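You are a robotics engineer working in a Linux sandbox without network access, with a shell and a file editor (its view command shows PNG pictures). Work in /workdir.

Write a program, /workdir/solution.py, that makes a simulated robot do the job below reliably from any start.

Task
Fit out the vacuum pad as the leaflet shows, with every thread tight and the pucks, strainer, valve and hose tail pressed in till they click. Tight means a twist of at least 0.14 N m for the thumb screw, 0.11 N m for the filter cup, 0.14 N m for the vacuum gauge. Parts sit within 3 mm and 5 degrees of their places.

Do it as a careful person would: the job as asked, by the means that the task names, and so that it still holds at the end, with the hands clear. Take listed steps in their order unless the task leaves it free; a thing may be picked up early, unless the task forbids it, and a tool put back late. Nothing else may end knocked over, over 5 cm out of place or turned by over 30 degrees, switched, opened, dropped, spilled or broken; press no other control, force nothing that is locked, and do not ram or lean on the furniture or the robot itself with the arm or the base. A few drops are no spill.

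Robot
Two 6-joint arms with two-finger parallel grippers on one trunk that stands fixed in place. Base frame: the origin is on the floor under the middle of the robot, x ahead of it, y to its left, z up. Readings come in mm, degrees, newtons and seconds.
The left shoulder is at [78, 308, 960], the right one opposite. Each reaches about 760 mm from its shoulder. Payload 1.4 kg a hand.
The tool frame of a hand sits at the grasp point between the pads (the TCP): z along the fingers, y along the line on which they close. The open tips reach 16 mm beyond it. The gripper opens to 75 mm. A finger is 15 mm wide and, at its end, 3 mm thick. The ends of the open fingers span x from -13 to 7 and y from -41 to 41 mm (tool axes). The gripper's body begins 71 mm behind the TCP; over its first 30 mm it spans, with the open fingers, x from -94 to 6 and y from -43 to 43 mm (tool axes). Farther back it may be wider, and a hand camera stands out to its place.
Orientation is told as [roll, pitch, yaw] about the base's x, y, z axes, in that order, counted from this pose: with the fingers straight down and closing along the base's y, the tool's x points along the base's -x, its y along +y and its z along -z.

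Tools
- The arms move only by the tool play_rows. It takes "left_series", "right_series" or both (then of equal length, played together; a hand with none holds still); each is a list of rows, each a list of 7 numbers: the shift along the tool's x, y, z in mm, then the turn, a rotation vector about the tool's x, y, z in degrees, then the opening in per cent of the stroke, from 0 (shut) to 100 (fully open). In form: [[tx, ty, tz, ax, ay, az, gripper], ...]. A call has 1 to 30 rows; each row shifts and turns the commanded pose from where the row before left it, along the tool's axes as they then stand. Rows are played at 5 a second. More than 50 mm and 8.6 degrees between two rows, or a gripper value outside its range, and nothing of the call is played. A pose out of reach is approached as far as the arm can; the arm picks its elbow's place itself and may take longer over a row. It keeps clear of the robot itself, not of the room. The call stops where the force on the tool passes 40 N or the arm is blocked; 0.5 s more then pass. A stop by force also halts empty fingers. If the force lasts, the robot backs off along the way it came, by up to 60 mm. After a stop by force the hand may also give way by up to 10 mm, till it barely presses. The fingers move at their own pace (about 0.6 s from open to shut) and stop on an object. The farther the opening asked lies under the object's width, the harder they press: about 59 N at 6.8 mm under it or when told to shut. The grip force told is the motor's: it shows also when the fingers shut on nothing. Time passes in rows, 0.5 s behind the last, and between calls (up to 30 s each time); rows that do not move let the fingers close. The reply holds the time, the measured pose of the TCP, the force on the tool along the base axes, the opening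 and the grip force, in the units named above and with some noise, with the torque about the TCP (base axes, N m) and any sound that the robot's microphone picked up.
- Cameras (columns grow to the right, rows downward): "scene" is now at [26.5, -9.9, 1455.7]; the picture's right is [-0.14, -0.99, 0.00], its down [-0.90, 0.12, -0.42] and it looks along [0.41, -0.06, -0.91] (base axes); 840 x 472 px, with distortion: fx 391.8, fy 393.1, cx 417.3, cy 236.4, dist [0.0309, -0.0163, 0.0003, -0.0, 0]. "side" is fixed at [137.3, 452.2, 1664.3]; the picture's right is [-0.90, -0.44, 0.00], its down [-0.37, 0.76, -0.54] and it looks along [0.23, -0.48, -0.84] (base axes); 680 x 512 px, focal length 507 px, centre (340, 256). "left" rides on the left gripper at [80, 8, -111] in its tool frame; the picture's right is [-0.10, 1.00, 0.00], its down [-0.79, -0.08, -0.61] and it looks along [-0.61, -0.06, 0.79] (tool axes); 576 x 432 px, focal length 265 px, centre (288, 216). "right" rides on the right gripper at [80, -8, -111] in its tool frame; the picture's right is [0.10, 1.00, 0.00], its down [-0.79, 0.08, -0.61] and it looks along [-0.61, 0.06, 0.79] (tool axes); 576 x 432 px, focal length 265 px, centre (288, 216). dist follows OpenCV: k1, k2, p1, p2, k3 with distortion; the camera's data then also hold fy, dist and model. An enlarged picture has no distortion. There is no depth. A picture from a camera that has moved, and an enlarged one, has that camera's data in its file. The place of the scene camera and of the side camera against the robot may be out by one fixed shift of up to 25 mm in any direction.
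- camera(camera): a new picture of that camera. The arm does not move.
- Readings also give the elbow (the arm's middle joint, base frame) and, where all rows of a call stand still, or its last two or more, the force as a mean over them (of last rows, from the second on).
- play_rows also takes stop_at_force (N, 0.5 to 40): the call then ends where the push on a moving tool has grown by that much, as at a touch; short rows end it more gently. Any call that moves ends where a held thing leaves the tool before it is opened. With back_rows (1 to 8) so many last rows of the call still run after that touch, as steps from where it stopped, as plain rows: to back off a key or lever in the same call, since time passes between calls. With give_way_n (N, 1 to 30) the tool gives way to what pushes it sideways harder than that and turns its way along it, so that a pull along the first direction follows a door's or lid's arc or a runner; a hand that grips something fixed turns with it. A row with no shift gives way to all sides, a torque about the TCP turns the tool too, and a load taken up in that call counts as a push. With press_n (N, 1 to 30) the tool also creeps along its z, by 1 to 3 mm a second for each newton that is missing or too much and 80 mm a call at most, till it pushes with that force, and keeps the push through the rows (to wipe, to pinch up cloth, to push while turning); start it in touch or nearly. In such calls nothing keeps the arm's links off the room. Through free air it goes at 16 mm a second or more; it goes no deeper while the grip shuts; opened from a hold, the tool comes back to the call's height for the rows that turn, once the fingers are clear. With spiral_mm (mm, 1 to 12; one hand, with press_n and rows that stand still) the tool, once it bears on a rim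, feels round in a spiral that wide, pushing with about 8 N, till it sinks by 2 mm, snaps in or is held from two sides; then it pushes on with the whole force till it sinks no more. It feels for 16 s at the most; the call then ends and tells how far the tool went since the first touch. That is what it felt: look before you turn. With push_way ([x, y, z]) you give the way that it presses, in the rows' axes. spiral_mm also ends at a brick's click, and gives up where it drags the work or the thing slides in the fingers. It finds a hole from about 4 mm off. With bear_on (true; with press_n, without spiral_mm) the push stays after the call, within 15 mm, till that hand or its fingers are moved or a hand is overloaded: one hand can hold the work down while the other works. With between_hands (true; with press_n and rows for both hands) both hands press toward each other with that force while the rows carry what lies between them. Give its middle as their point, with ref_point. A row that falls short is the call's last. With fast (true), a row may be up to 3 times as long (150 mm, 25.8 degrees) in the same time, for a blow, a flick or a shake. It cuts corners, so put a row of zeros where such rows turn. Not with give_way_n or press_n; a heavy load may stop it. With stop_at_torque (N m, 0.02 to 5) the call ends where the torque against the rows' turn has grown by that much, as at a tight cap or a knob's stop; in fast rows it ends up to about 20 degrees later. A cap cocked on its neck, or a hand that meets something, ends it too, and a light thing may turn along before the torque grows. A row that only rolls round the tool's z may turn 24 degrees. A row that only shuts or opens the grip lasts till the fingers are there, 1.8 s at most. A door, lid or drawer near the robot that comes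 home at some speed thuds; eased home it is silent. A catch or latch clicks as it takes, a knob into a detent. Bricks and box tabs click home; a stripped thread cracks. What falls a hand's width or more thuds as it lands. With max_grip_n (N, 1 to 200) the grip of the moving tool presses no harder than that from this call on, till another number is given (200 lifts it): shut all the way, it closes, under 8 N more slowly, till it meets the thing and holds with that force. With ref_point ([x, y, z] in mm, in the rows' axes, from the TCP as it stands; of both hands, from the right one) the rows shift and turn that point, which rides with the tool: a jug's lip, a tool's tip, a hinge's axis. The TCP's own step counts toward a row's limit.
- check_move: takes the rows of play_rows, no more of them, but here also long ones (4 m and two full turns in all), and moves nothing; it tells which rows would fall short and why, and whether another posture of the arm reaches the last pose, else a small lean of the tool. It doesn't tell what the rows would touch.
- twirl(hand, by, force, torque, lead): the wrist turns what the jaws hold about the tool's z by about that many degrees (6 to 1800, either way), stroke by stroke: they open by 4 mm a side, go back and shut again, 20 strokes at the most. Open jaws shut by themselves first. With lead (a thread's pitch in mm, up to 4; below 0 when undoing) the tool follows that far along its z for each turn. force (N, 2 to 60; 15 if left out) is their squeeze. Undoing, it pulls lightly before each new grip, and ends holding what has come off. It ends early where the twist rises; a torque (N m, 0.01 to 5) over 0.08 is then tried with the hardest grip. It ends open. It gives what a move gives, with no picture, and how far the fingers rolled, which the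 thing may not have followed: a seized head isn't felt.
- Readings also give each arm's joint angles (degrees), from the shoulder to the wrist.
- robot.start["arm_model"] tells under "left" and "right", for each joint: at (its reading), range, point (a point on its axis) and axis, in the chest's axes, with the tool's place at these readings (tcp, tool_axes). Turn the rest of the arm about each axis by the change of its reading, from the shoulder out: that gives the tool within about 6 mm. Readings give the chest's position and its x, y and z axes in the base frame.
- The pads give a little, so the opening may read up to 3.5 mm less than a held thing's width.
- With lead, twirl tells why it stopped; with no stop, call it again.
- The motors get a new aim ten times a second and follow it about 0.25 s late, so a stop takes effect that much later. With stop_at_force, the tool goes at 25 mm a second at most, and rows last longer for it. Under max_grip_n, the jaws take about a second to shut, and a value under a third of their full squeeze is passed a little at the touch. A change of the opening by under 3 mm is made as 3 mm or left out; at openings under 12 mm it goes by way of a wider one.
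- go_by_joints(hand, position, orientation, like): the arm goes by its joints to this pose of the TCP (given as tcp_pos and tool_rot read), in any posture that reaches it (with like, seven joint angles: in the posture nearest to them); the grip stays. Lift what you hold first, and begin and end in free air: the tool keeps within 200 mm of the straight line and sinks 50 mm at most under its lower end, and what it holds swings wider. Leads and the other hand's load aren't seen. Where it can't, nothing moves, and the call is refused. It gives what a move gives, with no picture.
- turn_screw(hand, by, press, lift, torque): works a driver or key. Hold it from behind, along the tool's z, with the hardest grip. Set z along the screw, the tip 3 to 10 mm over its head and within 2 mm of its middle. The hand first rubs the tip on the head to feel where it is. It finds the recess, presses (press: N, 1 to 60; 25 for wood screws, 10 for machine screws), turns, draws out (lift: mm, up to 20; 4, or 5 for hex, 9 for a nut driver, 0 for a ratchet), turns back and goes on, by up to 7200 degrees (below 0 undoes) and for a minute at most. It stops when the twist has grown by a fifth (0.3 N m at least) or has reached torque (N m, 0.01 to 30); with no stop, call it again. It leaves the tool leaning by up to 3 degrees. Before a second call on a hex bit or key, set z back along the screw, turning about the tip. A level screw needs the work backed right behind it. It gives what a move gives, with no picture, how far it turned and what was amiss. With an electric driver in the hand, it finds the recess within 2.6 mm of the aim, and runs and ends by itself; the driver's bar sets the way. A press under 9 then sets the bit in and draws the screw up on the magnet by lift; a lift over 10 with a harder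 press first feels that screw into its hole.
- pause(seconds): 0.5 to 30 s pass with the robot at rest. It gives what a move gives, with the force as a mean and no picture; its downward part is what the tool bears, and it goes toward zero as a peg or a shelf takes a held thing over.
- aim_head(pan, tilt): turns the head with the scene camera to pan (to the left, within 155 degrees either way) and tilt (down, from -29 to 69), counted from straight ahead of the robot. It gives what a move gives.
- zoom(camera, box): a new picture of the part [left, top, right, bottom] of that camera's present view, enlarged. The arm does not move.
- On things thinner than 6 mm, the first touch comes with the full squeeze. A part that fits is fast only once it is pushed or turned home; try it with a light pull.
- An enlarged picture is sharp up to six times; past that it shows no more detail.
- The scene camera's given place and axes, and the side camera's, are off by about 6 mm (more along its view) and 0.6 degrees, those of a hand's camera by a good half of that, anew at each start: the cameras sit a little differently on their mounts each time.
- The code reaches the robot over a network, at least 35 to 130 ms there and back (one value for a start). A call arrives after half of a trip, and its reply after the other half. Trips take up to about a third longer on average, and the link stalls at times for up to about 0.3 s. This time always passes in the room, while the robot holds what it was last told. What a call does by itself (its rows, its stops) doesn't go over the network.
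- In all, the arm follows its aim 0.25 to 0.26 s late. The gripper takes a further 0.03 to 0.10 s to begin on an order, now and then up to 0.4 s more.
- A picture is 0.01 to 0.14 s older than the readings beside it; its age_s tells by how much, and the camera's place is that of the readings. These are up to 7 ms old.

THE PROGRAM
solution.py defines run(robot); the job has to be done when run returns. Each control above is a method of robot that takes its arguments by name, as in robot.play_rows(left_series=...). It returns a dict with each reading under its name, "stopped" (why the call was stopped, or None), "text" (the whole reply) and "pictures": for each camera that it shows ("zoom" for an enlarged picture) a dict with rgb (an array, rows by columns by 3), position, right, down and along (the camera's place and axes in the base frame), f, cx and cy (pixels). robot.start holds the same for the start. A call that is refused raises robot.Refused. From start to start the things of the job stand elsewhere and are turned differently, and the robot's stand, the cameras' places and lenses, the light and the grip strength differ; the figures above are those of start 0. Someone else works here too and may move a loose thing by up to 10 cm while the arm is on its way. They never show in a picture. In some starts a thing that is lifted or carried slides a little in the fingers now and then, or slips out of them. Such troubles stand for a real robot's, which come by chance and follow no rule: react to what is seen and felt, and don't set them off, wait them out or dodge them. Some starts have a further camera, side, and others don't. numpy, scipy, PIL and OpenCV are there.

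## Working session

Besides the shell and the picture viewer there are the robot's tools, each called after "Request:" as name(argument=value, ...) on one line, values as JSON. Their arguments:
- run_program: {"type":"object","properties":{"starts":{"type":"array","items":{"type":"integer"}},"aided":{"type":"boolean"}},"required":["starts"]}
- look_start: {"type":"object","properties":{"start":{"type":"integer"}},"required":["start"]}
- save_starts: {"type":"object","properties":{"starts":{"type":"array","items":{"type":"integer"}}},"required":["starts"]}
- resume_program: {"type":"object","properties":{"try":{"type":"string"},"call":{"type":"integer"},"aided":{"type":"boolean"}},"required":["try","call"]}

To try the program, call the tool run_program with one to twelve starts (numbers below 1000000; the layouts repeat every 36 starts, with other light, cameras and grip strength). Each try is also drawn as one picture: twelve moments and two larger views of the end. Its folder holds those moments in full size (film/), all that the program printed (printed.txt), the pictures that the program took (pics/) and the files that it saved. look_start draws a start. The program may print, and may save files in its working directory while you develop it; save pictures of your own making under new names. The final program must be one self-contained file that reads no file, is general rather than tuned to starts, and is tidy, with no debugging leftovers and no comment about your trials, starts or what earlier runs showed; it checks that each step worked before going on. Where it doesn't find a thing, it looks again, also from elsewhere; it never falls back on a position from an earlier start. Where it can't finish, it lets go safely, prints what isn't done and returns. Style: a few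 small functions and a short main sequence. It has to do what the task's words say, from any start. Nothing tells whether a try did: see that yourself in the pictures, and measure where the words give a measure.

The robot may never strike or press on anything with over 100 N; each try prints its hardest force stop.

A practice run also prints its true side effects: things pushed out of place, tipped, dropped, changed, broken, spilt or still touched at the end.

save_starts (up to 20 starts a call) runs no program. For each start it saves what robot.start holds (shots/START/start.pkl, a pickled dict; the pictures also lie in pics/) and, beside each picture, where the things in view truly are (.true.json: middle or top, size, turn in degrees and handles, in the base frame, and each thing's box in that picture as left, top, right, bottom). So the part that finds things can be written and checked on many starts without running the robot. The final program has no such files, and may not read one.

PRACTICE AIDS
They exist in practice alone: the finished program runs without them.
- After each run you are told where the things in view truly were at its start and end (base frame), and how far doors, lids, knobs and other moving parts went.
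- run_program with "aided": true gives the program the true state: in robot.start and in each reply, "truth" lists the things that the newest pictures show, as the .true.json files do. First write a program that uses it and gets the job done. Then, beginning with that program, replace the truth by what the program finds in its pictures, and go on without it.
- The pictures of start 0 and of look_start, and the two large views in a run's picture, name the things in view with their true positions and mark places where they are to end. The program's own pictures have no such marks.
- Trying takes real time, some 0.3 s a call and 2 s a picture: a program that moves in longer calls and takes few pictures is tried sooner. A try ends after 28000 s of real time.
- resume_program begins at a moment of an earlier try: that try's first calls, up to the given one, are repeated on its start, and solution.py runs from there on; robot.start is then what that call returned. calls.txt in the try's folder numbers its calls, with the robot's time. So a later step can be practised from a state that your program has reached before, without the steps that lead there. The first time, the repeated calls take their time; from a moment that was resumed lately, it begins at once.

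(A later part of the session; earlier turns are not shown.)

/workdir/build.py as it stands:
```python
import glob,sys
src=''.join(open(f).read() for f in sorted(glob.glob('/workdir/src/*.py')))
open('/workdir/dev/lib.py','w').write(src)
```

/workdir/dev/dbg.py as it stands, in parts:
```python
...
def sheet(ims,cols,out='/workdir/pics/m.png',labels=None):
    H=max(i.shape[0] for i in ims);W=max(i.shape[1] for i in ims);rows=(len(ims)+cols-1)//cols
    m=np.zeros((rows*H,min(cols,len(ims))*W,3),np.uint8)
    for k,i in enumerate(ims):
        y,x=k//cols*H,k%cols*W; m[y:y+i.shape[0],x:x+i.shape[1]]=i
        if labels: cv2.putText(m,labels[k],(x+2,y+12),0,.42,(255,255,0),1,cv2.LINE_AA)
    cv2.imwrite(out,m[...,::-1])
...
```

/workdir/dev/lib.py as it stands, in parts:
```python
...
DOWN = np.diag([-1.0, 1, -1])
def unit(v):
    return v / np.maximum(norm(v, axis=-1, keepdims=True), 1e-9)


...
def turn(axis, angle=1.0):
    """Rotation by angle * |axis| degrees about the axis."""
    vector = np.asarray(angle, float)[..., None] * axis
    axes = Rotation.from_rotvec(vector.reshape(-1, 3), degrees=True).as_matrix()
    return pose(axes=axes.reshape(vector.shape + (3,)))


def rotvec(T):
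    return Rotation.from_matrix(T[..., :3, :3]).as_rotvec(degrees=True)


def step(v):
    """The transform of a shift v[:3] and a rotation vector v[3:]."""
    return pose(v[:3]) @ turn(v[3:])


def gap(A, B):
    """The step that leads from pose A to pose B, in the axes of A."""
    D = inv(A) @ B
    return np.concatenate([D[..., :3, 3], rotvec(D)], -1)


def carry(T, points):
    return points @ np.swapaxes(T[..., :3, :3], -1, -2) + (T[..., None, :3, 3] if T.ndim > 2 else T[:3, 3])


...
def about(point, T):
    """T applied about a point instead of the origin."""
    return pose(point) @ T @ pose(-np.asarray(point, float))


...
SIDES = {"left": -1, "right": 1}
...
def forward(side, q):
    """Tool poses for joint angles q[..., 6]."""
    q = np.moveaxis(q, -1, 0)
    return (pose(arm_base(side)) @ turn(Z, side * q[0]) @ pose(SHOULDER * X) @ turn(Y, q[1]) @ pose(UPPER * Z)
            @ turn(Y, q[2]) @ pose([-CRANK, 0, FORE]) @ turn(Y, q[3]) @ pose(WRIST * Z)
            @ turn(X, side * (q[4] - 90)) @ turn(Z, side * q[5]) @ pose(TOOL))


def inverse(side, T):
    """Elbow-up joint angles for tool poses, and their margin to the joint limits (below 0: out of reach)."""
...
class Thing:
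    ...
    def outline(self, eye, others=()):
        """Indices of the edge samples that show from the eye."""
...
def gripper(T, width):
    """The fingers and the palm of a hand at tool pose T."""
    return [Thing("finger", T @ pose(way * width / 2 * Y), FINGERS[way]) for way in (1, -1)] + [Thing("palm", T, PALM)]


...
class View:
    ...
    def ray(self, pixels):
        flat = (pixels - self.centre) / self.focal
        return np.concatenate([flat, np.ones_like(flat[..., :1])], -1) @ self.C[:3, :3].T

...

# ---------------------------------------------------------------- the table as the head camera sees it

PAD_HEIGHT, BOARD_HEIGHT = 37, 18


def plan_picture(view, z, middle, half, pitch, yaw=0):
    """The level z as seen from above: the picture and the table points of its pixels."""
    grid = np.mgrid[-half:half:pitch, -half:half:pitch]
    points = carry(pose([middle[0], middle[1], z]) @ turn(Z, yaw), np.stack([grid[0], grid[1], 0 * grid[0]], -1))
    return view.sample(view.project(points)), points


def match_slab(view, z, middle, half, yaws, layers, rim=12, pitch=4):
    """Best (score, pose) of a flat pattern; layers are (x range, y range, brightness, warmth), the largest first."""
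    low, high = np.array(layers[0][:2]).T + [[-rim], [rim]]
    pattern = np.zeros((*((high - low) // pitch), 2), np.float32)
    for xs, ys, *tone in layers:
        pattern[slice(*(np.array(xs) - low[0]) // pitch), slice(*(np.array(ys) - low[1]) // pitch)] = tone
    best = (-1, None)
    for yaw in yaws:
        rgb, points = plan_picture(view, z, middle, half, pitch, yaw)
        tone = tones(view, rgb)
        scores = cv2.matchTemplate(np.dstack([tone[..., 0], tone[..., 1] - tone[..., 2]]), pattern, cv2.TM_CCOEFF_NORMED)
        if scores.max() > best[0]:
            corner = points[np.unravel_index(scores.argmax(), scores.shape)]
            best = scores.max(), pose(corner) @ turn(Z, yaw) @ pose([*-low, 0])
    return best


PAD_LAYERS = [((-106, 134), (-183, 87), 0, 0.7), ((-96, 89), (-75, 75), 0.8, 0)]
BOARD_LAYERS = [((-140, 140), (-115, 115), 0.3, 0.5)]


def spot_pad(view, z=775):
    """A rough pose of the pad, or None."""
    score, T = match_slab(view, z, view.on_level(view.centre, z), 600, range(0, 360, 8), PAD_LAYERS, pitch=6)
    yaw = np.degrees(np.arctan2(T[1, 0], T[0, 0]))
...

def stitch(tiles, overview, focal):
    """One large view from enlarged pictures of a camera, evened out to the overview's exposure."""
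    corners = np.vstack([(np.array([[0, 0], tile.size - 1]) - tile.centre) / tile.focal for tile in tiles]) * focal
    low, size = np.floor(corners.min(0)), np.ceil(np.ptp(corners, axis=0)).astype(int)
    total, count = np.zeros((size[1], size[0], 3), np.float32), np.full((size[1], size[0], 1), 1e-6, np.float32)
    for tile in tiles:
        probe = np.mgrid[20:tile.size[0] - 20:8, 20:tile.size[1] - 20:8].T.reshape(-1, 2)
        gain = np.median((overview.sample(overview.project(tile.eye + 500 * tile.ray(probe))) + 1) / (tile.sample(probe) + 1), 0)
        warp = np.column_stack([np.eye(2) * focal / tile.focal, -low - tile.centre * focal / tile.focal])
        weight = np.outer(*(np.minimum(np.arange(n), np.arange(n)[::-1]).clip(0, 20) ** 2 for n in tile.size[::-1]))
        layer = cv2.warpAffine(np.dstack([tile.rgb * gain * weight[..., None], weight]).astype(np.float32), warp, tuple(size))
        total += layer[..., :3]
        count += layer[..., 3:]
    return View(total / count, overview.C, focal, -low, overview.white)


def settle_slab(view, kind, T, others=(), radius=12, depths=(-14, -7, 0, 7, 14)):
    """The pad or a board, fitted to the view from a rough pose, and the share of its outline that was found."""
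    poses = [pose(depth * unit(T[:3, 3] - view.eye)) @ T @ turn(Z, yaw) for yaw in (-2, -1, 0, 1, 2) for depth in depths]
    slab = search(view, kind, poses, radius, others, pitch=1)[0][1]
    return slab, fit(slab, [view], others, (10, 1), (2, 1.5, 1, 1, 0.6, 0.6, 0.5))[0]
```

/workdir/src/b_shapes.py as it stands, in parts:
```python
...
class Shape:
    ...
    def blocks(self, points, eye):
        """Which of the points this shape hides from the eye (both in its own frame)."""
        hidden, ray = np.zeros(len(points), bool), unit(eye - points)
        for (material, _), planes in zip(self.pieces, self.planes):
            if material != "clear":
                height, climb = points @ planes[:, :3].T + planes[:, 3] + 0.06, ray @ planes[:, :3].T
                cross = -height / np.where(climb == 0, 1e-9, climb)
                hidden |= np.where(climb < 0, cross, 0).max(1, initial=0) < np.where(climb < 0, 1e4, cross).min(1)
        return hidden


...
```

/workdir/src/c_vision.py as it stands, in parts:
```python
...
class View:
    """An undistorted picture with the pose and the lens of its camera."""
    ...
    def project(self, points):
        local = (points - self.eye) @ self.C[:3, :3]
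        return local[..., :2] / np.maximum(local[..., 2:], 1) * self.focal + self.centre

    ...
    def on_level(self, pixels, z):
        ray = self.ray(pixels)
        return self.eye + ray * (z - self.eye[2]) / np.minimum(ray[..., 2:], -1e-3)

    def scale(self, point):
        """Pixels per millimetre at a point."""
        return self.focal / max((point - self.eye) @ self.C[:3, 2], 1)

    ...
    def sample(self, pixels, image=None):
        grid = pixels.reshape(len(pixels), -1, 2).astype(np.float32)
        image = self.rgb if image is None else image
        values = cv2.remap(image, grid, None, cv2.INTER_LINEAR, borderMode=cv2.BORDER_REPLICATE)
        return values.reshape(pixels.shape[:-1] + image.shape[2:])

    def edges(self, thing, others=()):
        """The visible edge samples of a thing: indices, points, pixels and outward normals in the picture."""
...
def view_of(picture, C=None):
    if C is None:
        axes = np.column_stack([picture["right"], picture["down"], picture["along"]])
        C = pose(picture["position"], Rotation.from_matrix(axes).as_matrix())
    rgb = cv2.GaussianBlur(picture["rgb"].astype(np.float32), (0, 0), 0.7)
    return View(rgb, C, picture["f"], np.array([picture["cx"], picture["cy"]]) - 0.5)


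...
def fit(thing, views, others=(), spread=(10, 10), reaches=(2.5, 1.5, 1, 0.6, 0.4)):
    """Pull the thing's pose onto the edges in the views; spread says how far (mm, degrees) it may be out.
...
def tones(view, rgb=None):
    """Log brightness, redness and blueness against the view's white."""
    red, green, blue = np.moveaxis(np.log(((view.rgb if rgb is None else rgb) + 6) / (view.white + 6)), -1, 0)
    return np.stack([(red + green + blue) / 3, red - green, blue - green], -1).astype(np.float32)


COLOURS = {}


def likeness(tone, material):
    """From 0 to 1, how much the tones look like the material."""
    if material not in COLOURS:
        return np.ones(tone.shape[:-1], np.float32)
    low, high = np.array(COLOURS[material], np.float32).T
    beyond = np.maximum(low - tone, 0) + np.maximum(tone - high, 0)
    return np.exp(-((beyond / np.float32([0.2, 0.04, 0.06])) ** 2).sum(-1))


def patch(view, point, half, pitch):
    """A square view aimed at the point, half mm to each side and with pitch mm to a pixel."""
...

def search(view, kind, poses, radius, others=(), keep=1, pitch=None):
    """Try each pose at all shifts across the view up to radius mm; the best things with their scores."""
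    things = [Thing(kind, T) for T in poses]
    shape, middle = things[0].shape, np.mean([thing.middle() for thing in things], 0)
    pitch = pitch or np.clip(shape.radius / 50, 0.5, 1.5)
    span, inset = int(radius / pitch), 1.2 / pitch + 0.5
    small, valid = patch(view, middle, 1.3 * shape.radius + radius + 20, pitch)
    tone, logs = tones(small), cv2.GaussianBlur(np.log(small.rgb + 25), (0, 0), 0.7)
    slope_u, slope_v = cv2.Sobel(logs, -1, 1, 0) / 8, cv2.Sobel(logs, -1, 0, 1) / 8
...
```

View /workdir/pics/m.png

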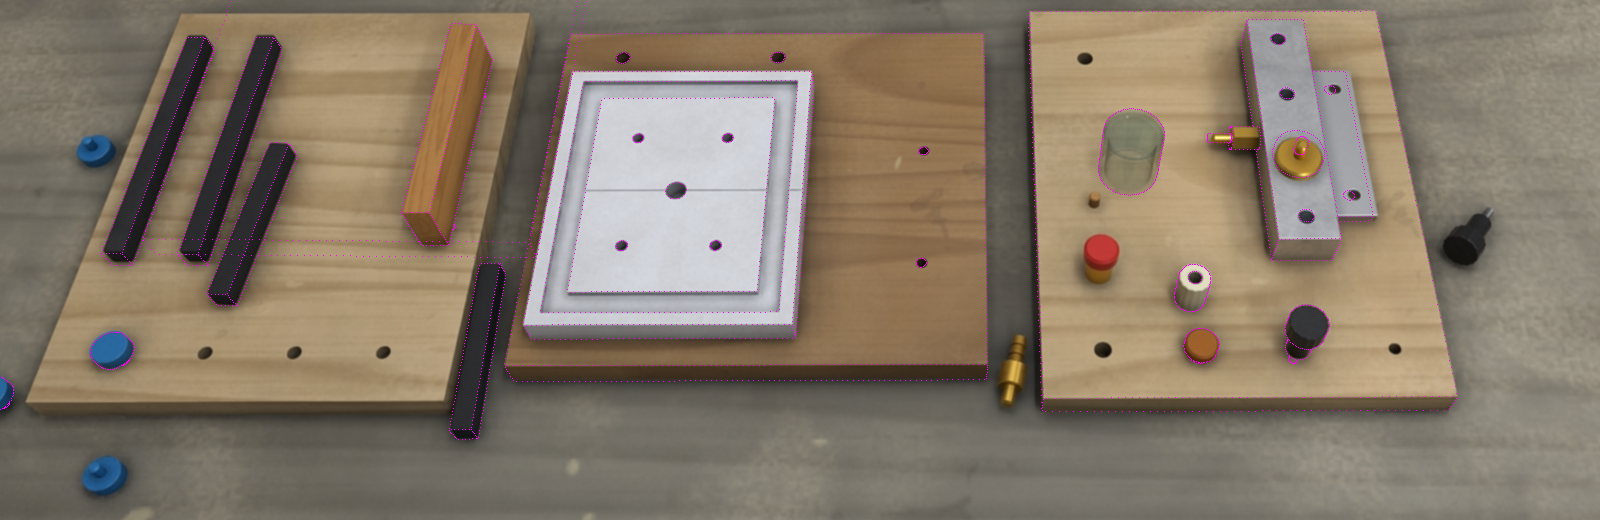

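```bash
cd /workdir && python3 - <<'E'
s=open('src/c_vision.py').read()
a=s.index('COLOURS = {}'); b=s.index('def likeness')
s=s[:a]+'''COLOURS = {  # ranges of brightness, redness and blueness
    "metal": [(-0.6, 0.5), (-0.03, 0.04), (-0.05, 0.05)], "steel": [(-0.9, 0.5), (-0.05, 0.1), (-0.15, 0.1)],
    "wood": [(-1.4, -0.2), (0.18, 0.28), (-0.44, -0.26)], "pine": [(-1.0, 0.1), (0.11, 0.2), (-0.36, -0.2)],
    "beech": [(-1.4, -0.1), (0.28, 0.4), (-0.62, -0.42)], "bronze": [(-1.9, -0.3), (0.44, 0.7), (-1.2, -0.6)],
    "brass": [(-1.8, 0.2), (0.12, 0.4), (-1.6, -0.62)], "cream": [(-0.7, 0.5), (-0.01, 0.06), (-0.26, -0.11)],
    "black": [(-3.5, -1.4), (-0.06, 0.08), (-0.1, 0.1)], "dark": [(-3.5, -1.0), (-0.1, 0.1), (-0.15, 0.1)],
    "blue": [(-2.2, 0), (-1.5, -0.45), (0.2, 0.6)], "red": [(-2.2, 0), (0.75, 2), (-0.3, 0.2)],
    "clear": [(-1.1, 0), (-0.04, 0.1), (-0.33, -0.1)], "paper": [(-0.45, 0.5), (-0.03, 0.05), (-0.12, 0.03)],
}


'''+s[b:]
s=s.replace('''    if material not in COLOURS:
        return np.ones(tone.shape[:-1], np.float32)
''','')
a=s.index('def search')
s=s[:a]+'''class Matcher:
    """Scores poses of a shape near a point by the edges and colours that a view shows along its outline."""

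    def __init__(self, view, shape, point, radius):
        pitch = np.clip(max(shape.radius, radius) / 60, 0.5, 2.5)
        self.view, valid = patch(view, point, 1.3 * shape.radius + radius + 15, pitch)
        self.span, self.materials = int(radius / pitch), sorted(set(shape.material))
        logs = cv2.GaussianBlur(np.log(self.view.rgb + 25), (0, 0), 0.7)
        slope_u, slope_v = cv2.Sobel(logs, -1, 1, 0) / 8, cv2.Sobel(logs, -1, 0, 1) / 8
        steep, square = np.sqrt((slope_u ** 2 + slope_v ** 2).sum(2)) + 1e-6, np.ones((3, 3))
        crest = (steep / cv2.dilate(steep, square)) ** 4 * (1 - np.exp(-(steep / 0.03) ** 2))
        alike = [likeness(tones(self.view), material) for material in self.materials]
        self.answers = np.zeros((len(alike), 16) + valid.shape, np.float32)
        for k, way in enumerate(turn(Z, np.arange(16) * 22.5)[:, :2, 0].astype(np.float32)):
            edge = crest * (((way[0] * slope_u + way[1] * slope_v) ** 2).sum(2) / steep ** 2) ** 3
            edge = cv2.GaussianBlur(cv2.dilate(edge, square), (0, 0), 0.8)
            for m, colour in enumerate(alike):
                within = np.roll(colour, np.rint((1 + 1 / pitch) * way[::-1]).astype(int), (0, 1))
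                self.answers[m, k] = np.where(valid, (0.2 + 0.8 * within) * (0.25 + 0.75 * edge) - 0.45, 0)

    def slide(self, thing, others, span):
        """Shift the thing to its best place across the view; sets its score and, from 0 to 1, its quality."""
        index, _, pixels, normals, weights = self.view.edges(thing, others)
        windows = np.lib.stride_tricks.sliding_window_view(self.answers, (2 * span + 1,) * 2, (2, 3))
        u, v = np.clip(np.rint(pixels).astype(int) - span, 0, windows.shape[2] - 1).T
        way = np.rint(np.arctan2(normals[:, 1], normals[:, 0]) / np.pi * 8).astype(int) % 16
        material = np.searchsorted(self.materials, thing.shape.material[index])
        scores = np.tensordot(weights.astype(np.float32), windows[material, way, v, u], 1)
        shift = np.array(np.unravel_index(scores.argmax(), scores.shape))[::-1] - span
        thing.T = pose(self.view.C[:3, :2] @ shift / self.view.scale(thing.middle())) @ thing.T
        thing.score, thing.quality = scores.max(), 0.45 + scores.max() / max(weights.sum(), 1)
        return thing


def locate(view, kind, poses, radius, others=(), spread=(10, 10), keep=3):
    """The thing that fits the view best, starting from the poses shifted by up to radius mm."""
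    things = [Thing(kind, T) for T in poses]
    matcher = Matcher(view, things[0].shape, np.mean([thing.middle() for thing in things], 0), radius)
    things = sorted((matcher.slide(thing, others, matcher.span) for thing in things), key=lambda thing: -thing.score)
    for thing in things[:keep]:
        fit(thing, [view], others, spread)
        matcher.slide(thing, others, 0)
    return max(things[:keep], key=lambda thing: thing.score)


def scatter(thing, view, angles, depth, count):
    """Poses around the thing's own: turned by up to the angles about x, y, z and moved along the line of sight."""
    spread = np.vstack([np.zeros(4), (np.arange(1, count)[:, None] * np.sqrt([2, 3, 5, 7])) % 1 * 2 - 1])
    middle = thing.middle()
    return pose(middle + spread[:, 3:] * depth * unit(middle - view.eye)) @ turn(spread[:, :3] * angles) @ pose(-middle) @ thing.T


'''
open('src/c_vision.py','w').write(s)
open('src/d_survey.py','w').write('''# ---------------------------------------------------------------- the table as the head camera sees it

PAD_HEIGHT, BOARD_HEIGHT = 37, 18


def match_pad(view, middle, half, yaws, pitch):
    """Best (score, pose) of a flat pattern of the pad, a bright plate on a warm board, around a point."""
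    corner, best = np.array([-118, -195, 0]), (-1, None)
    pattern = np.zeros((264 // pitch, 294 // pitch, 2), np.float32)
    pattern[12 // pitch:252 // pitch, 12 // pitch:282 // pitch] = 0, 0.7
    pattern[24 // pitch:207 // pitch, 120 // pitch:270 // pitch] = 0.8, 0
    grid = np.mgrid[-half:half:pitch, -half:half:pitch, :1].transpose(1, 2, 3, 0)[:, :, 0]
    for yaw in yaws:
        points = carry(pose(middle) @ turn(Z, yaw), grid)
        tone = tones(view, view.sample(view.project(points)))
        scores = cv2.matchTemplate(np.dstack([tone[..., 0], tone[..., 1] - tone[..., 2]]), pattern, cv2.TM_CCOEFF_NORMED)
        if scores.max() > best[0]:
            best = scores.max(), pose(points[np.unravel_index(scores.argmax(), scores.shape)]) @ turn(Z, yaw) @ pose(-corner)
    return best


def spot_pad(view, height=775):
    """A rough pose of the pad anywhere in the view, or None."""
    _, T = match_pad(view, view.on_level(view.centre, height), 600, range(0, 360, 8), 6)
    yaws = rotvec(T)[2] + np.arange(-6, 7, 1.5)
    score, T = max((match_pad(view, T[:3, 3] + rise * Z, 280, yaws, 3) for rise in (-20, 0, 20)), key=lambda found: found[0])
    return T if score > 0.6 else None


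def plate_white(view, T):
    """The colour of the bare plate, which serves as white."""
    spots = np.array(list(itertools.product((-56, -20, 20, 56), (-42, -14, 14, 42), (0,))), float)
    return np.median(view.sample(view.project(carry(T, spots))), 0)


'''+open('src/d_survey.py').read().split('def stitch')[1].join(['def stitch','']).split('def settle_slab')[0])
E
cat > src/e_arm.py <<'E'
# ---------------------------------------------------------------- the arms

ERROR_SIZES = np.array([3, 3, 3, 3, 3, 5] + [8, 8, 8, 0.8, 0.8, 0.8] + [3, 3, 4, 0.4, 0.4, 0.4] + [0.6] * 4)


class Hand:
    """One arm, with a model of how its true pose differs from its readings."""

    def __init__(self, link, name):
        self.link, self.name, self.side = link, name, SIDES[name]
        self.errors, self.sightings = np.zeros(len(ERROR_SIZES)), []
        self.white, self.opening = np.full(3, 200.0), 75.0
        s = self.side
        axes = np.array([[0.0973 * s, -0.7875, -0.6086], [0.9952, 0.0768 * s, 0.0597 * s], [0, -0.6116, 0.7912]])
        self.mount = pose([80.5, -8 * s, -111], Rotation.from_matrix(axes).as_matrix())

    def reading(self, what):
        return self.link.reply[f"{self.name}_{what}"]

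    def read_pose(self):
        axes = Rotation.from_euler("xyz", self.reading("tool_rot"), degrees=True).as_matrix()
        return pose(self.reading("tcp_pos"), axes @ DOWN)

    def truly(self, read, errors=None):
        """The true tool pose for a pose as read: joint offsets, sag under gravity and a displaced base."""
        errors = self.errors if errors is None else errors
        q = inverse(self.side, read)[0]
        upper, fore, hand = np.moveaxis(np.sin(np.radians(np.cumsum(q[..., 1:4], -1))), -1, 0)
        zero, (a, b, c, d) = 0 * upper, errors[18:]
        sag = np.stack([zero, a * (upper + 0.6 * fore), b * fore, c * hand, d * np.cos(np.radians(q[..., 4])), zero], -1)
        base = about([430, 0, 780], step(errors[6:12]))
        return base @ forward(self.side, q + errors[:6] + sag) @ inv(forward(self.side, q)) @ read

    def as_read(self, true):
        read = true
        for _ in range(4):
            read = read @ inv(self.truly(read)) @ true
        return read

    def pose(self):
        return self.truly(self.read_pose())

    def camera_mount(self, errors=None):
        return self.mount @ step((self.errors if errors is None else errors)[12:18])

    def learn(self, read, seen):
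        """Refit the error model with one more true camera pose."""
        self.sightings.append((read, seen))
        reads, cameras = (np.array(column) for column in zip(*self.sightings))

        def misfit(x):
            errors = x * ERROR_SIZES
            apart = gap(self.truly(reads, errors) @ self.camera_mount(errors), cameras)
            return np.concatenate([(apart / [0.6, 0.6, 0.5, 0.12, 0.12, 0.12]).ravel(), x])

        self.errors = least_squares(misfit, self.errors / ERROR_SIZES, loss="soft_l1", f_scale=2, max_nfev=15).x * ERROR_SIZES


E
python3 build.py
cat > dev/u4.py <<'E'
import sys,pickle,time; sys.path.insert(0,'/workdir/dev')
from lib import *
from dbg import *
np.set_printoptions(precision=2,suppress=True,linewidth=200)
class L: pass
cal=pickle.load(open('dev/cal.pkl','rb')); i=0
for s0,py in ((8,-90),(4,-90),(5,10)):
    st,log=pickle.load(open(f'runs/005_start{s0}/log.pkl','rb'))
    link=L(); H={h:Hand(link,h) for h in SIDES}; Tp=pose((415,py+48,777)); E={h:[] for h in SIDES}; t0=time.time()
    D={h:[] for h in SIDES}
    for (n0,k,r),(n2,k2,r2) in zip(log,log[1:]):
        if n2=='camera': D[k2['camera']].append((r,r2['pictures'][k2['camera']]))
    for h,hand in H.items():
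        rng=np.random.default_rng(0); order=rng.permutation(len(D[h]))[:22]
        for n,j in enumerate(order):
            link.reply,p=D[h][j]
            v=view_of(p,hand.pose()@hand.camera_mount()); v.white=hand.white; pad=Thing('pad',Tp); G=gripper(hand.pose(),75)
            for radius,ang,cnt in ((40,6,40),(10,2,16)) if n<4 else ((10,2,16),):
                pad=locate(v,'pad',scatter(pad,v,ang,radius/2,cnt),radius,G)
            C=Tp@inv(pad.T)@v.C
            E[h].append(np.r_[pad.T[:3,3]-Tp[:3,3],rotvec(pad.T),pad.quality])
            if n<10 and pad.quality>.6: hand.learn(hand.read_pose(),C)
        e=np.array(E[h]); print(s0,h,e[:,6].min().round(2),np.median(e[:,6]).round(2),norm(e[:10,:3],axis=1).round(1),np.sqrt((e[10:,:6]**2).mean(0)),round(time.time()-t0)); print('   ',hand.errors)
E
OMP_NUM_THREADS=1 python3 dev/u4.py | cut -c1-250
```

```text
8 left 0.45 0.45 [70.5 70.5 70.5 70.4 14.1 14.1 14.1 14.1 14.1 14.1] [ 5.8  11.7   5.42  0.    0.    0.  ] 3
    [0. 0. 0. 0. 0. 0. 0. 0. 0. 0. 0. 0. 0. 0. 0. 0. 0. 0. 0. 0. 0. 0.]
8 right 0.45 0.45 [70.5 70.5 70.4 70.4 14.1 14.1 14.1 14.1 14.1 14.1] [10.35  8.38  4.75  0.    0.    0.  ] 6
    [0. 0. 0. 0. 0. 0. 0. 0. 0. 0. 0. 0. 0. 0. 0. 0. 0. 0. 0. 0. 0. 0.]
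4 left 0.45 0.45 [70.5 70.5 70.5 70.4 14.1 14.1 14.1 14.1 14.1 14.1] [ 5.8  11.7   5.42  0.    0.    0.  ] 3
    [0. 0. 0. 0. 0. 0. 0. 0. 0. 0. 0. 0. 0. 0. 0. 0. 0. 0. 0. 0. 0. 0.]
4 right 0.45 0.45 [70.5 70.5 70.4 70.4 14.1 14.1 14.1 14.1 14.1 14.1] [10.35  8.37  4.77  0.    0.    0.  ] 6
    [0. 0. 0. 0. 0. 0. 0. 0. 0. 0. 0. 0. 0. 0. 0. 0. 0. 0. 0. 0. 0. 0.]
5 left 0.45 0.45 [70.4 70.3 70.4 70.5 14.1 14.1 14.1 14.1 14.1 14.1] [ 5.74 11.15  6.54  0.    0.    0.  ] 3
    [0. 0. 0. 0. 0. 0. 0. 0. 0. 0. 0. 0. 0. 0. 0. 0. 0. 0. 0. 0. 0. 0.]
5 right 0.45 0.45 [70.4 70.3 70.2 70.5 14.1 14.1 14.1 14.1 14.1 14.1] [12.6   4.61  4.46  0.    0.    0.  ] 6
    [0. 0. 0. 0. 0. 0. 0. 0. 0. 0. 0. 0. 0. 0. 0. 0. 0. 0. 0. 0. 0. 0.]Traceback (most recent call last):
  File "<stdin>", line 108, in <module>
IndexError: list index out of range
```

```bash
cd /workdir && git init -q 2>/dev/null; cat > src/d_survey.py <<'E'
# ---------------------------------------------------------------- the table as the head camera sees it

PAD_HEIGHT, BOARD_HEIGHT = 37, 18


def match_pad(view, middle, half, yaws, pitch):
    """Best (score, pose) of a flat pattern of the pad, a bright plate on a warm board, around a point."""
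    corner, best = np.array([-118, -195, 0]), (-1, None)
    pattern = np.zeros((264 // pitch, 294 // pitch, 2), np.float32)
    pattern[12 // pitch:252 // pitch, 12 // pitch:282 // pitch] = 0, 0.7
    pattern[24 // pitch:207 // pitch, 120 // pitch:270 // pitch] = 0.8, 0
    grid = np.mgrid[-half:half:pitch, -half:half:pitch, :1].transpose(1, 2, 3, 0)[:, :, 0]
    for yaw in yaws:
        points = carry(pose(middle) @ turn(Z, yaw), grid)
        tone = tones(view, view.sample(view.project(points)))
        scores = cv2.matchTemplate(np.dstack([tone[..., 0], tone[..., 1] - tone[..., 2]]), pattern, cv2.TM_CCOEFF_NORMED)
        if scores.max() > best[0]:
            best = scores.max(), pose(points[np.unravel_index(scores.argmax(), scores.shape)]) @ turn(Z, yaw) @ pose(-corner)
    return best


def spot_pad(view, height=775):
    """A rough pose of the pad anywhere in the view, or None."""
    _, T = match_pad(view, view.on_level(view.centre, height), 600, range(0, 360, 8), 6)
    yaws = rotvec(T)[2] + np.arange(-6, 7, 1.5)
    score, T = max((match_pad(view, T[:3, 3] + rise * Z, 280, yaws, 3) for rise in (-20, 0, 20)), key=lambda found: found[0])
    return T if score > 0.6 else None


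def plate_white(view, T):
    """The colour of the bare plate, which serves as white."""
    spots = np.array(list(itertools.product((-56, -20, 20, 56), (-42, -14, 14, 42), (0,))), float)
    return np.median(view.sample(view.project(carry(T, spots))), 0)


def stitch(tiles, overview, focal):
    """One large view from enlarged pictures of a camera, evened out to the overview's exposure."""
    corners = np.vstack([(np.array([[0, 0], tile.size - 1]) - tile.centre) / tile.focal for tile in tiles]) * focal
    low, size = np.floor(corners.min(0)), np.ceil(np.ptp(corners, axis=0)).astype(int)
    total, count = np.zeros((size[1], size[0], 3), np.float32), np.full((size[1], size[0], 1), 1e-6, np.float32)
    for tile in tiles:
        probe = np.mgrid[20:tile.size[0] - 20:8, 20:tile.size[1] - 20:8].T.reshape(-1, 2)
        gain = np.median((overview.sample(overview.project(tile.eye + 500 * tile.ray(probe))) + 1) / (tile.sample(probe) + 1), 0)
        warp = np.column_stack([np.eye(2) * focal / tile.focal, -low - tile.centre * focal / tile.focal])
        weight = np.outer(*(np.minimum(np.arange(n), np.arange(n)[::-1]).clip(0, 20) ** 2 for n in tile.size[::-1]))
        layer = cv2.warpAffine(np.dstack([tile.rgb * gain * weight[..., None], weight]).astype(np.float32), warp, tuple(size))
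        total += layer[..., :3]
        count += layer[..., 3:]
    return View(total / count, overview.C, focal, -low, overview.white)


E
python3 - <<'E'
s=open('/workdir/src/b_shapes.py').read()
s=s.replace('''hidden, ray = np.zeros(len(points), bool), unit(eye - points)''','''hidden, ray = np.zeros(len(points), bool), eye - points''')
s=s.replace('''np.where(climb < 0, 1e4, cross).min(1)''','''np.where(climb < 0, 0.7, cross).min(1)''')
open('/workdir/src/b_shapes.py','w').write(s)
E
python3 build.py; OMP_NUM_THREADS=1 python3 dev/u4.py | cut -c1-250
```

```text
8 left 0.69 0.79 [10.   5.1  1.3  1.2  1.2  1.4  1.3  1.3  1.2  1.3] [0.91 0.73 0.6  0.1  0.11 0.13] 5
    [-0.23 -0.41  0.48  0.49 -0.13 -6.03  2.85 -1.37  0.19  0.71  0.12 -0.04 -3.32 -1.85 -0.86 -0.19  0.13  0.3   0.07  0.14  0.19  0.  ]
8 right 0.67 0.77 [11.6  4.6  1.9  1.9  3.3  3.8  1.9  1.   1.   0.8] [0.54 1.36 1.1  0.2  0.12 0.12] 10
    [ 0.94  0.5   0.2  -1.43  2.92 -1.68 -4.15  2.61  2.75 -0.26 -0.29 -0.31 -0.04  1.51 -1.64 -0.13 -0.28 -0.23 -0.04 -0.14  0.39  0.12]
4 left 0.65 0.76 [13.7  8.   2.2  1.2  1.2  0.9  1.4  1.5  0.8  2.7] [0.87 0.99 0.87 0.13 0.15 0.12] 5
    [-0.64 -0.94  0.82  0.4  -2.34 -2.92  5.47  2.29 -2.04  0.99 -0.56 -0.38  0.54 -0.27  2.82 -0.27 -0.15 -0.12  0.17  0.24 -0.14  0.22]
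4 right 0.7 0.79 [15.7 14.   3.1  2.3  2.1  1.2  0.8  1.4  0.7  1.1] [0.59 1.56 1.08 0.18 0.12 0.14] 10
    [-0.24 -0.19  0.63  0.98 -0.07 -1.19  5.04  0.68 -1.4  -0.6  -0.23  0.19 -0.29 -5.5  -5.54 -0.04  0.15  0.13  0.17 -0.1   0.8   0.02]
5 left 0.67 0.78 [6.4 4.5 6.4 2.8 9.9 1.9 1.9 2.3 1.4 1.1] [1.34 1.34 1.03 0.15 0.21 0.19] 5
    [ 0.2  -0.42  1.27  2.24  1.63 -4.79 10.95 -6.17 -0.94  0.3  -0.21 -0.12  0.47  1.67  1.16  0.2   0.24  0.2  -0.02 -0.18  0.47  0.6 ]
5 right 0.63 0.72 [13.3  4.5  2.5  2.4  1.   1.5  4.2  2.   1.2  3.2] [0.7  0.68 0.56 0.12 0.1  0.13] 10
    [-0.06 -0.64  0.33  2.67  0.08 -2.6  11.08  0.37 -3.99 -0.84 -0.42  0.47 -1.39  0.61 -1.75  0.28  0.14  0.16  0.32 -0.16  0.61  0.16]
```

```bash
cd /workdir && cat >> src/d_survey.py <<'E'
# kind: how many there are, the material that gives it away and the size (mm) of that material's patch
STOCK = {"manifold": (1, "brass", 14), "fence": (1, "beech", 30), "long strip": (2, "black", 10),
         "gauge": (1, "black", 14), "short strip": (2, "black", 10), "screw": (2, "black", 12), "puck": (4, "blue", 10),
         "valve": (1, "red", 8), "strainer": (1, "bronze", 10), "hose tail": (1, "brass", 8),
         "cartridge": (1, "cream", 9), "cup": (1, "clear", 20)}


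def attitudes(kind):
    """The ways in which a kind of thing may lie, as rotations."""
    def product(yaws, *tilts):
        return (turn(Z, yaws)[:, None] @ np.array(tilts)).reshape(-1, 4, 4)

    if kind == "board":
        return turn(Z, np.arange(-8, 9, 2))
    if kind == "manifold":
        return product(np.arange(0, 360, 5), np.eye(4), turn(Y, 13), turn(Y, -13), turn(X, 15), turn(X, -15))
    if kind == "fence":
        return product(np.arange(0, 180, 4), np.eye(4), turn(X, 90), turn(X, -90), turn(X, 180))
    if "strip" in kind:
        return product(np.arange(0, 180, 3), *turn(Y, [0, 12, -12, 27, -27]))
    return np.vstack([turn(Y, [0, 180]), product(np.arange(0, 360, 15), *turn(Y, [52, 76, 90, 106])),
                      product(np.arange(0, 360, 30), *turn(Y, [25, 130, 155]))])


def cover(view, things, grow):
    """A mask of the pixels that the things cover, grown by some millimetres."""
    mask = np.zeros(view.rgb.shape[:2], np.uint8)
    for thing in things:
        for _, corners in thing.shape.pieces:
            line = cv2.convexHull(np.rint(view.project(carry(thing.T, corners))).astype(np.int32))
            cv2.fillConvexPoly(mask, line, 1)
            cv2.polylines(mask, [line], True, 1, int(2 * grow * view.scale(thing.middle())) + 1)
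    return mask > 0


def peaks(image, size, least):
    """Pixels at which the blurred image peaks, the highest first and at least size apart."""
    small = cv2.GaussianBlur(cv2.resize(image, None, fx=0.25, fy=0.25, interpolation=cv2.INTER_AREA), (0, 0), size / 12)
    while small.max() > least:
        row, column = np.unravel_index(small.argmax(), small.shape)
        yield np.array([column, row]) * 4 + 1.5
        cv2.circle(small, (int(column), int(row)), int(size / 2), 0, -1)


E
python3 build.py
cat > dev/u5.py <<'E'
import sys,pickle,time; sys.path.insert(0,'/workdir/dev')
from lib import *
from dbg import *
np.set_printoptions(precision=2,suppress=True,linewidth=200)
ims=[]
for s in (0,9,6):
    v,T,truth=pickle.load(open(f'dev/sv{s}.pkl','rb'))
    t=tones(v); im=np.zeros_like(v.rgb)+v.rgb*.15
    for m,c in dict(metal=(120,120,160),wood=(90,50,20),pine=(90,90,30),beech=(255,140,0),bronze=(255,0,255),brass=(255,255,0),cream=(255,255,255),black=(0,255,255),blue=(0,0,255),red=(255,0,0),clear=(0,110,0)).items():
        l=likeness(t,m)[...,None]; im=im*(1-l)+l*np.array(c)
    ims.append(cv2.resize(im.astype(np.uint8),None,fx=.6,fy=.6,interpolation=cv2.INTER_AREA))
sheet(ims,1)
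E
OMP_NUM_THREADS=1 python3 dev/u5.py
```

```text
(no output)
```

View /workdir/pics/m.png

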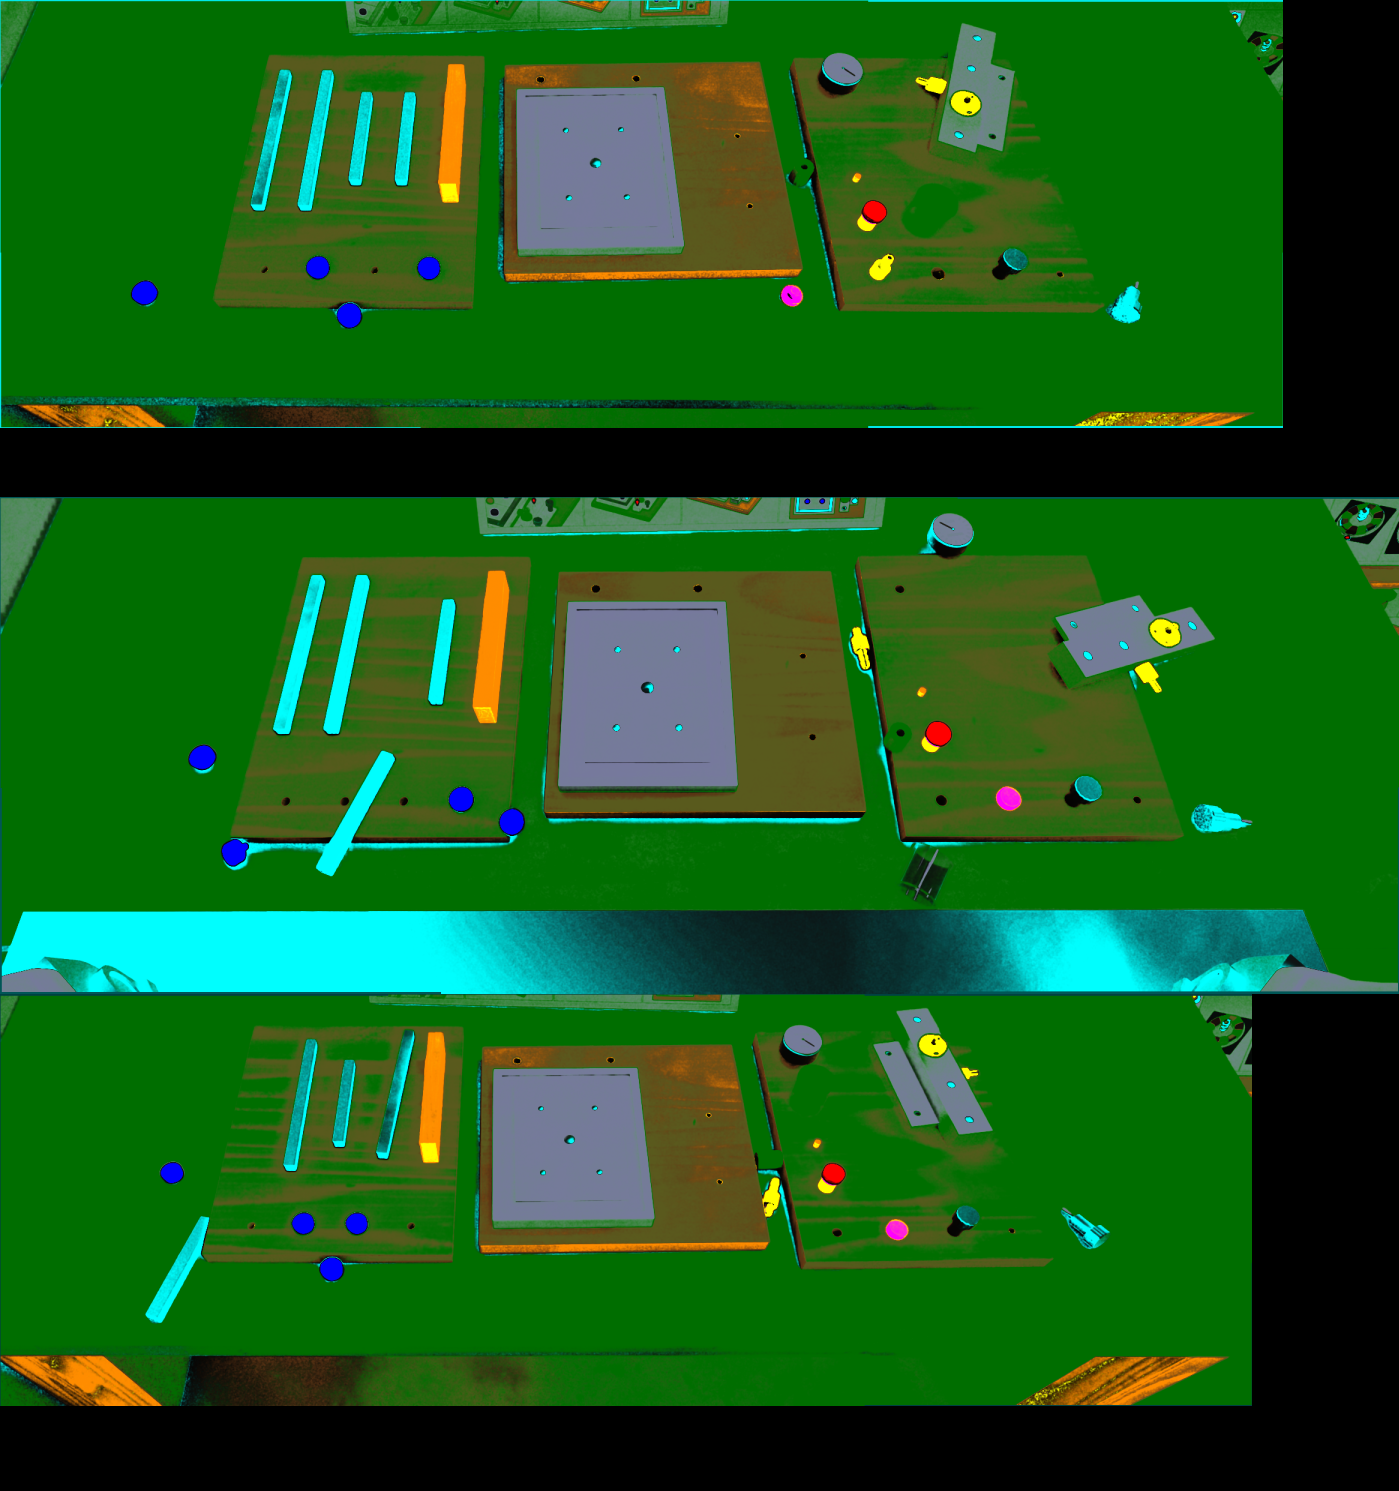

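```bash
cd /workdir && cat > dev/u5.py <<'E'
import sys,pickle,time; sys.path.insert(0,'/workdir/dev')
from lib import *
from dbg import *
ims=[]
for s in range(12):
    v,T,truth=pickle.load(open(f'dev/sv{s}.pkl','rb'))
    t=tones(v); g=cv2.GaussianBlur(-(t[...,1]+.62*t[...,2]),(0,0),1.5)
    c=v.project(T[:3,3]+[0,-300,0]).astype(int); g=g[max(c[1]-260,0):c[1]+420,c[0]-330:c[0]+430]
    im=cv2.applyColorMap(np.clip((g+.02)/.16*255,0,255).astype(np.uint8),cv2.COLORMAP_TURBO)[...,::-1]
    ims.append(cv2.resize(im,None,fx=.45,fy=.45,interpolation=cv2.INTER_AREA))
sheet(ims,4)
E
OMP_NUM_THREADS=1 python3 dev/u5.py
```

```text
(no output)
```

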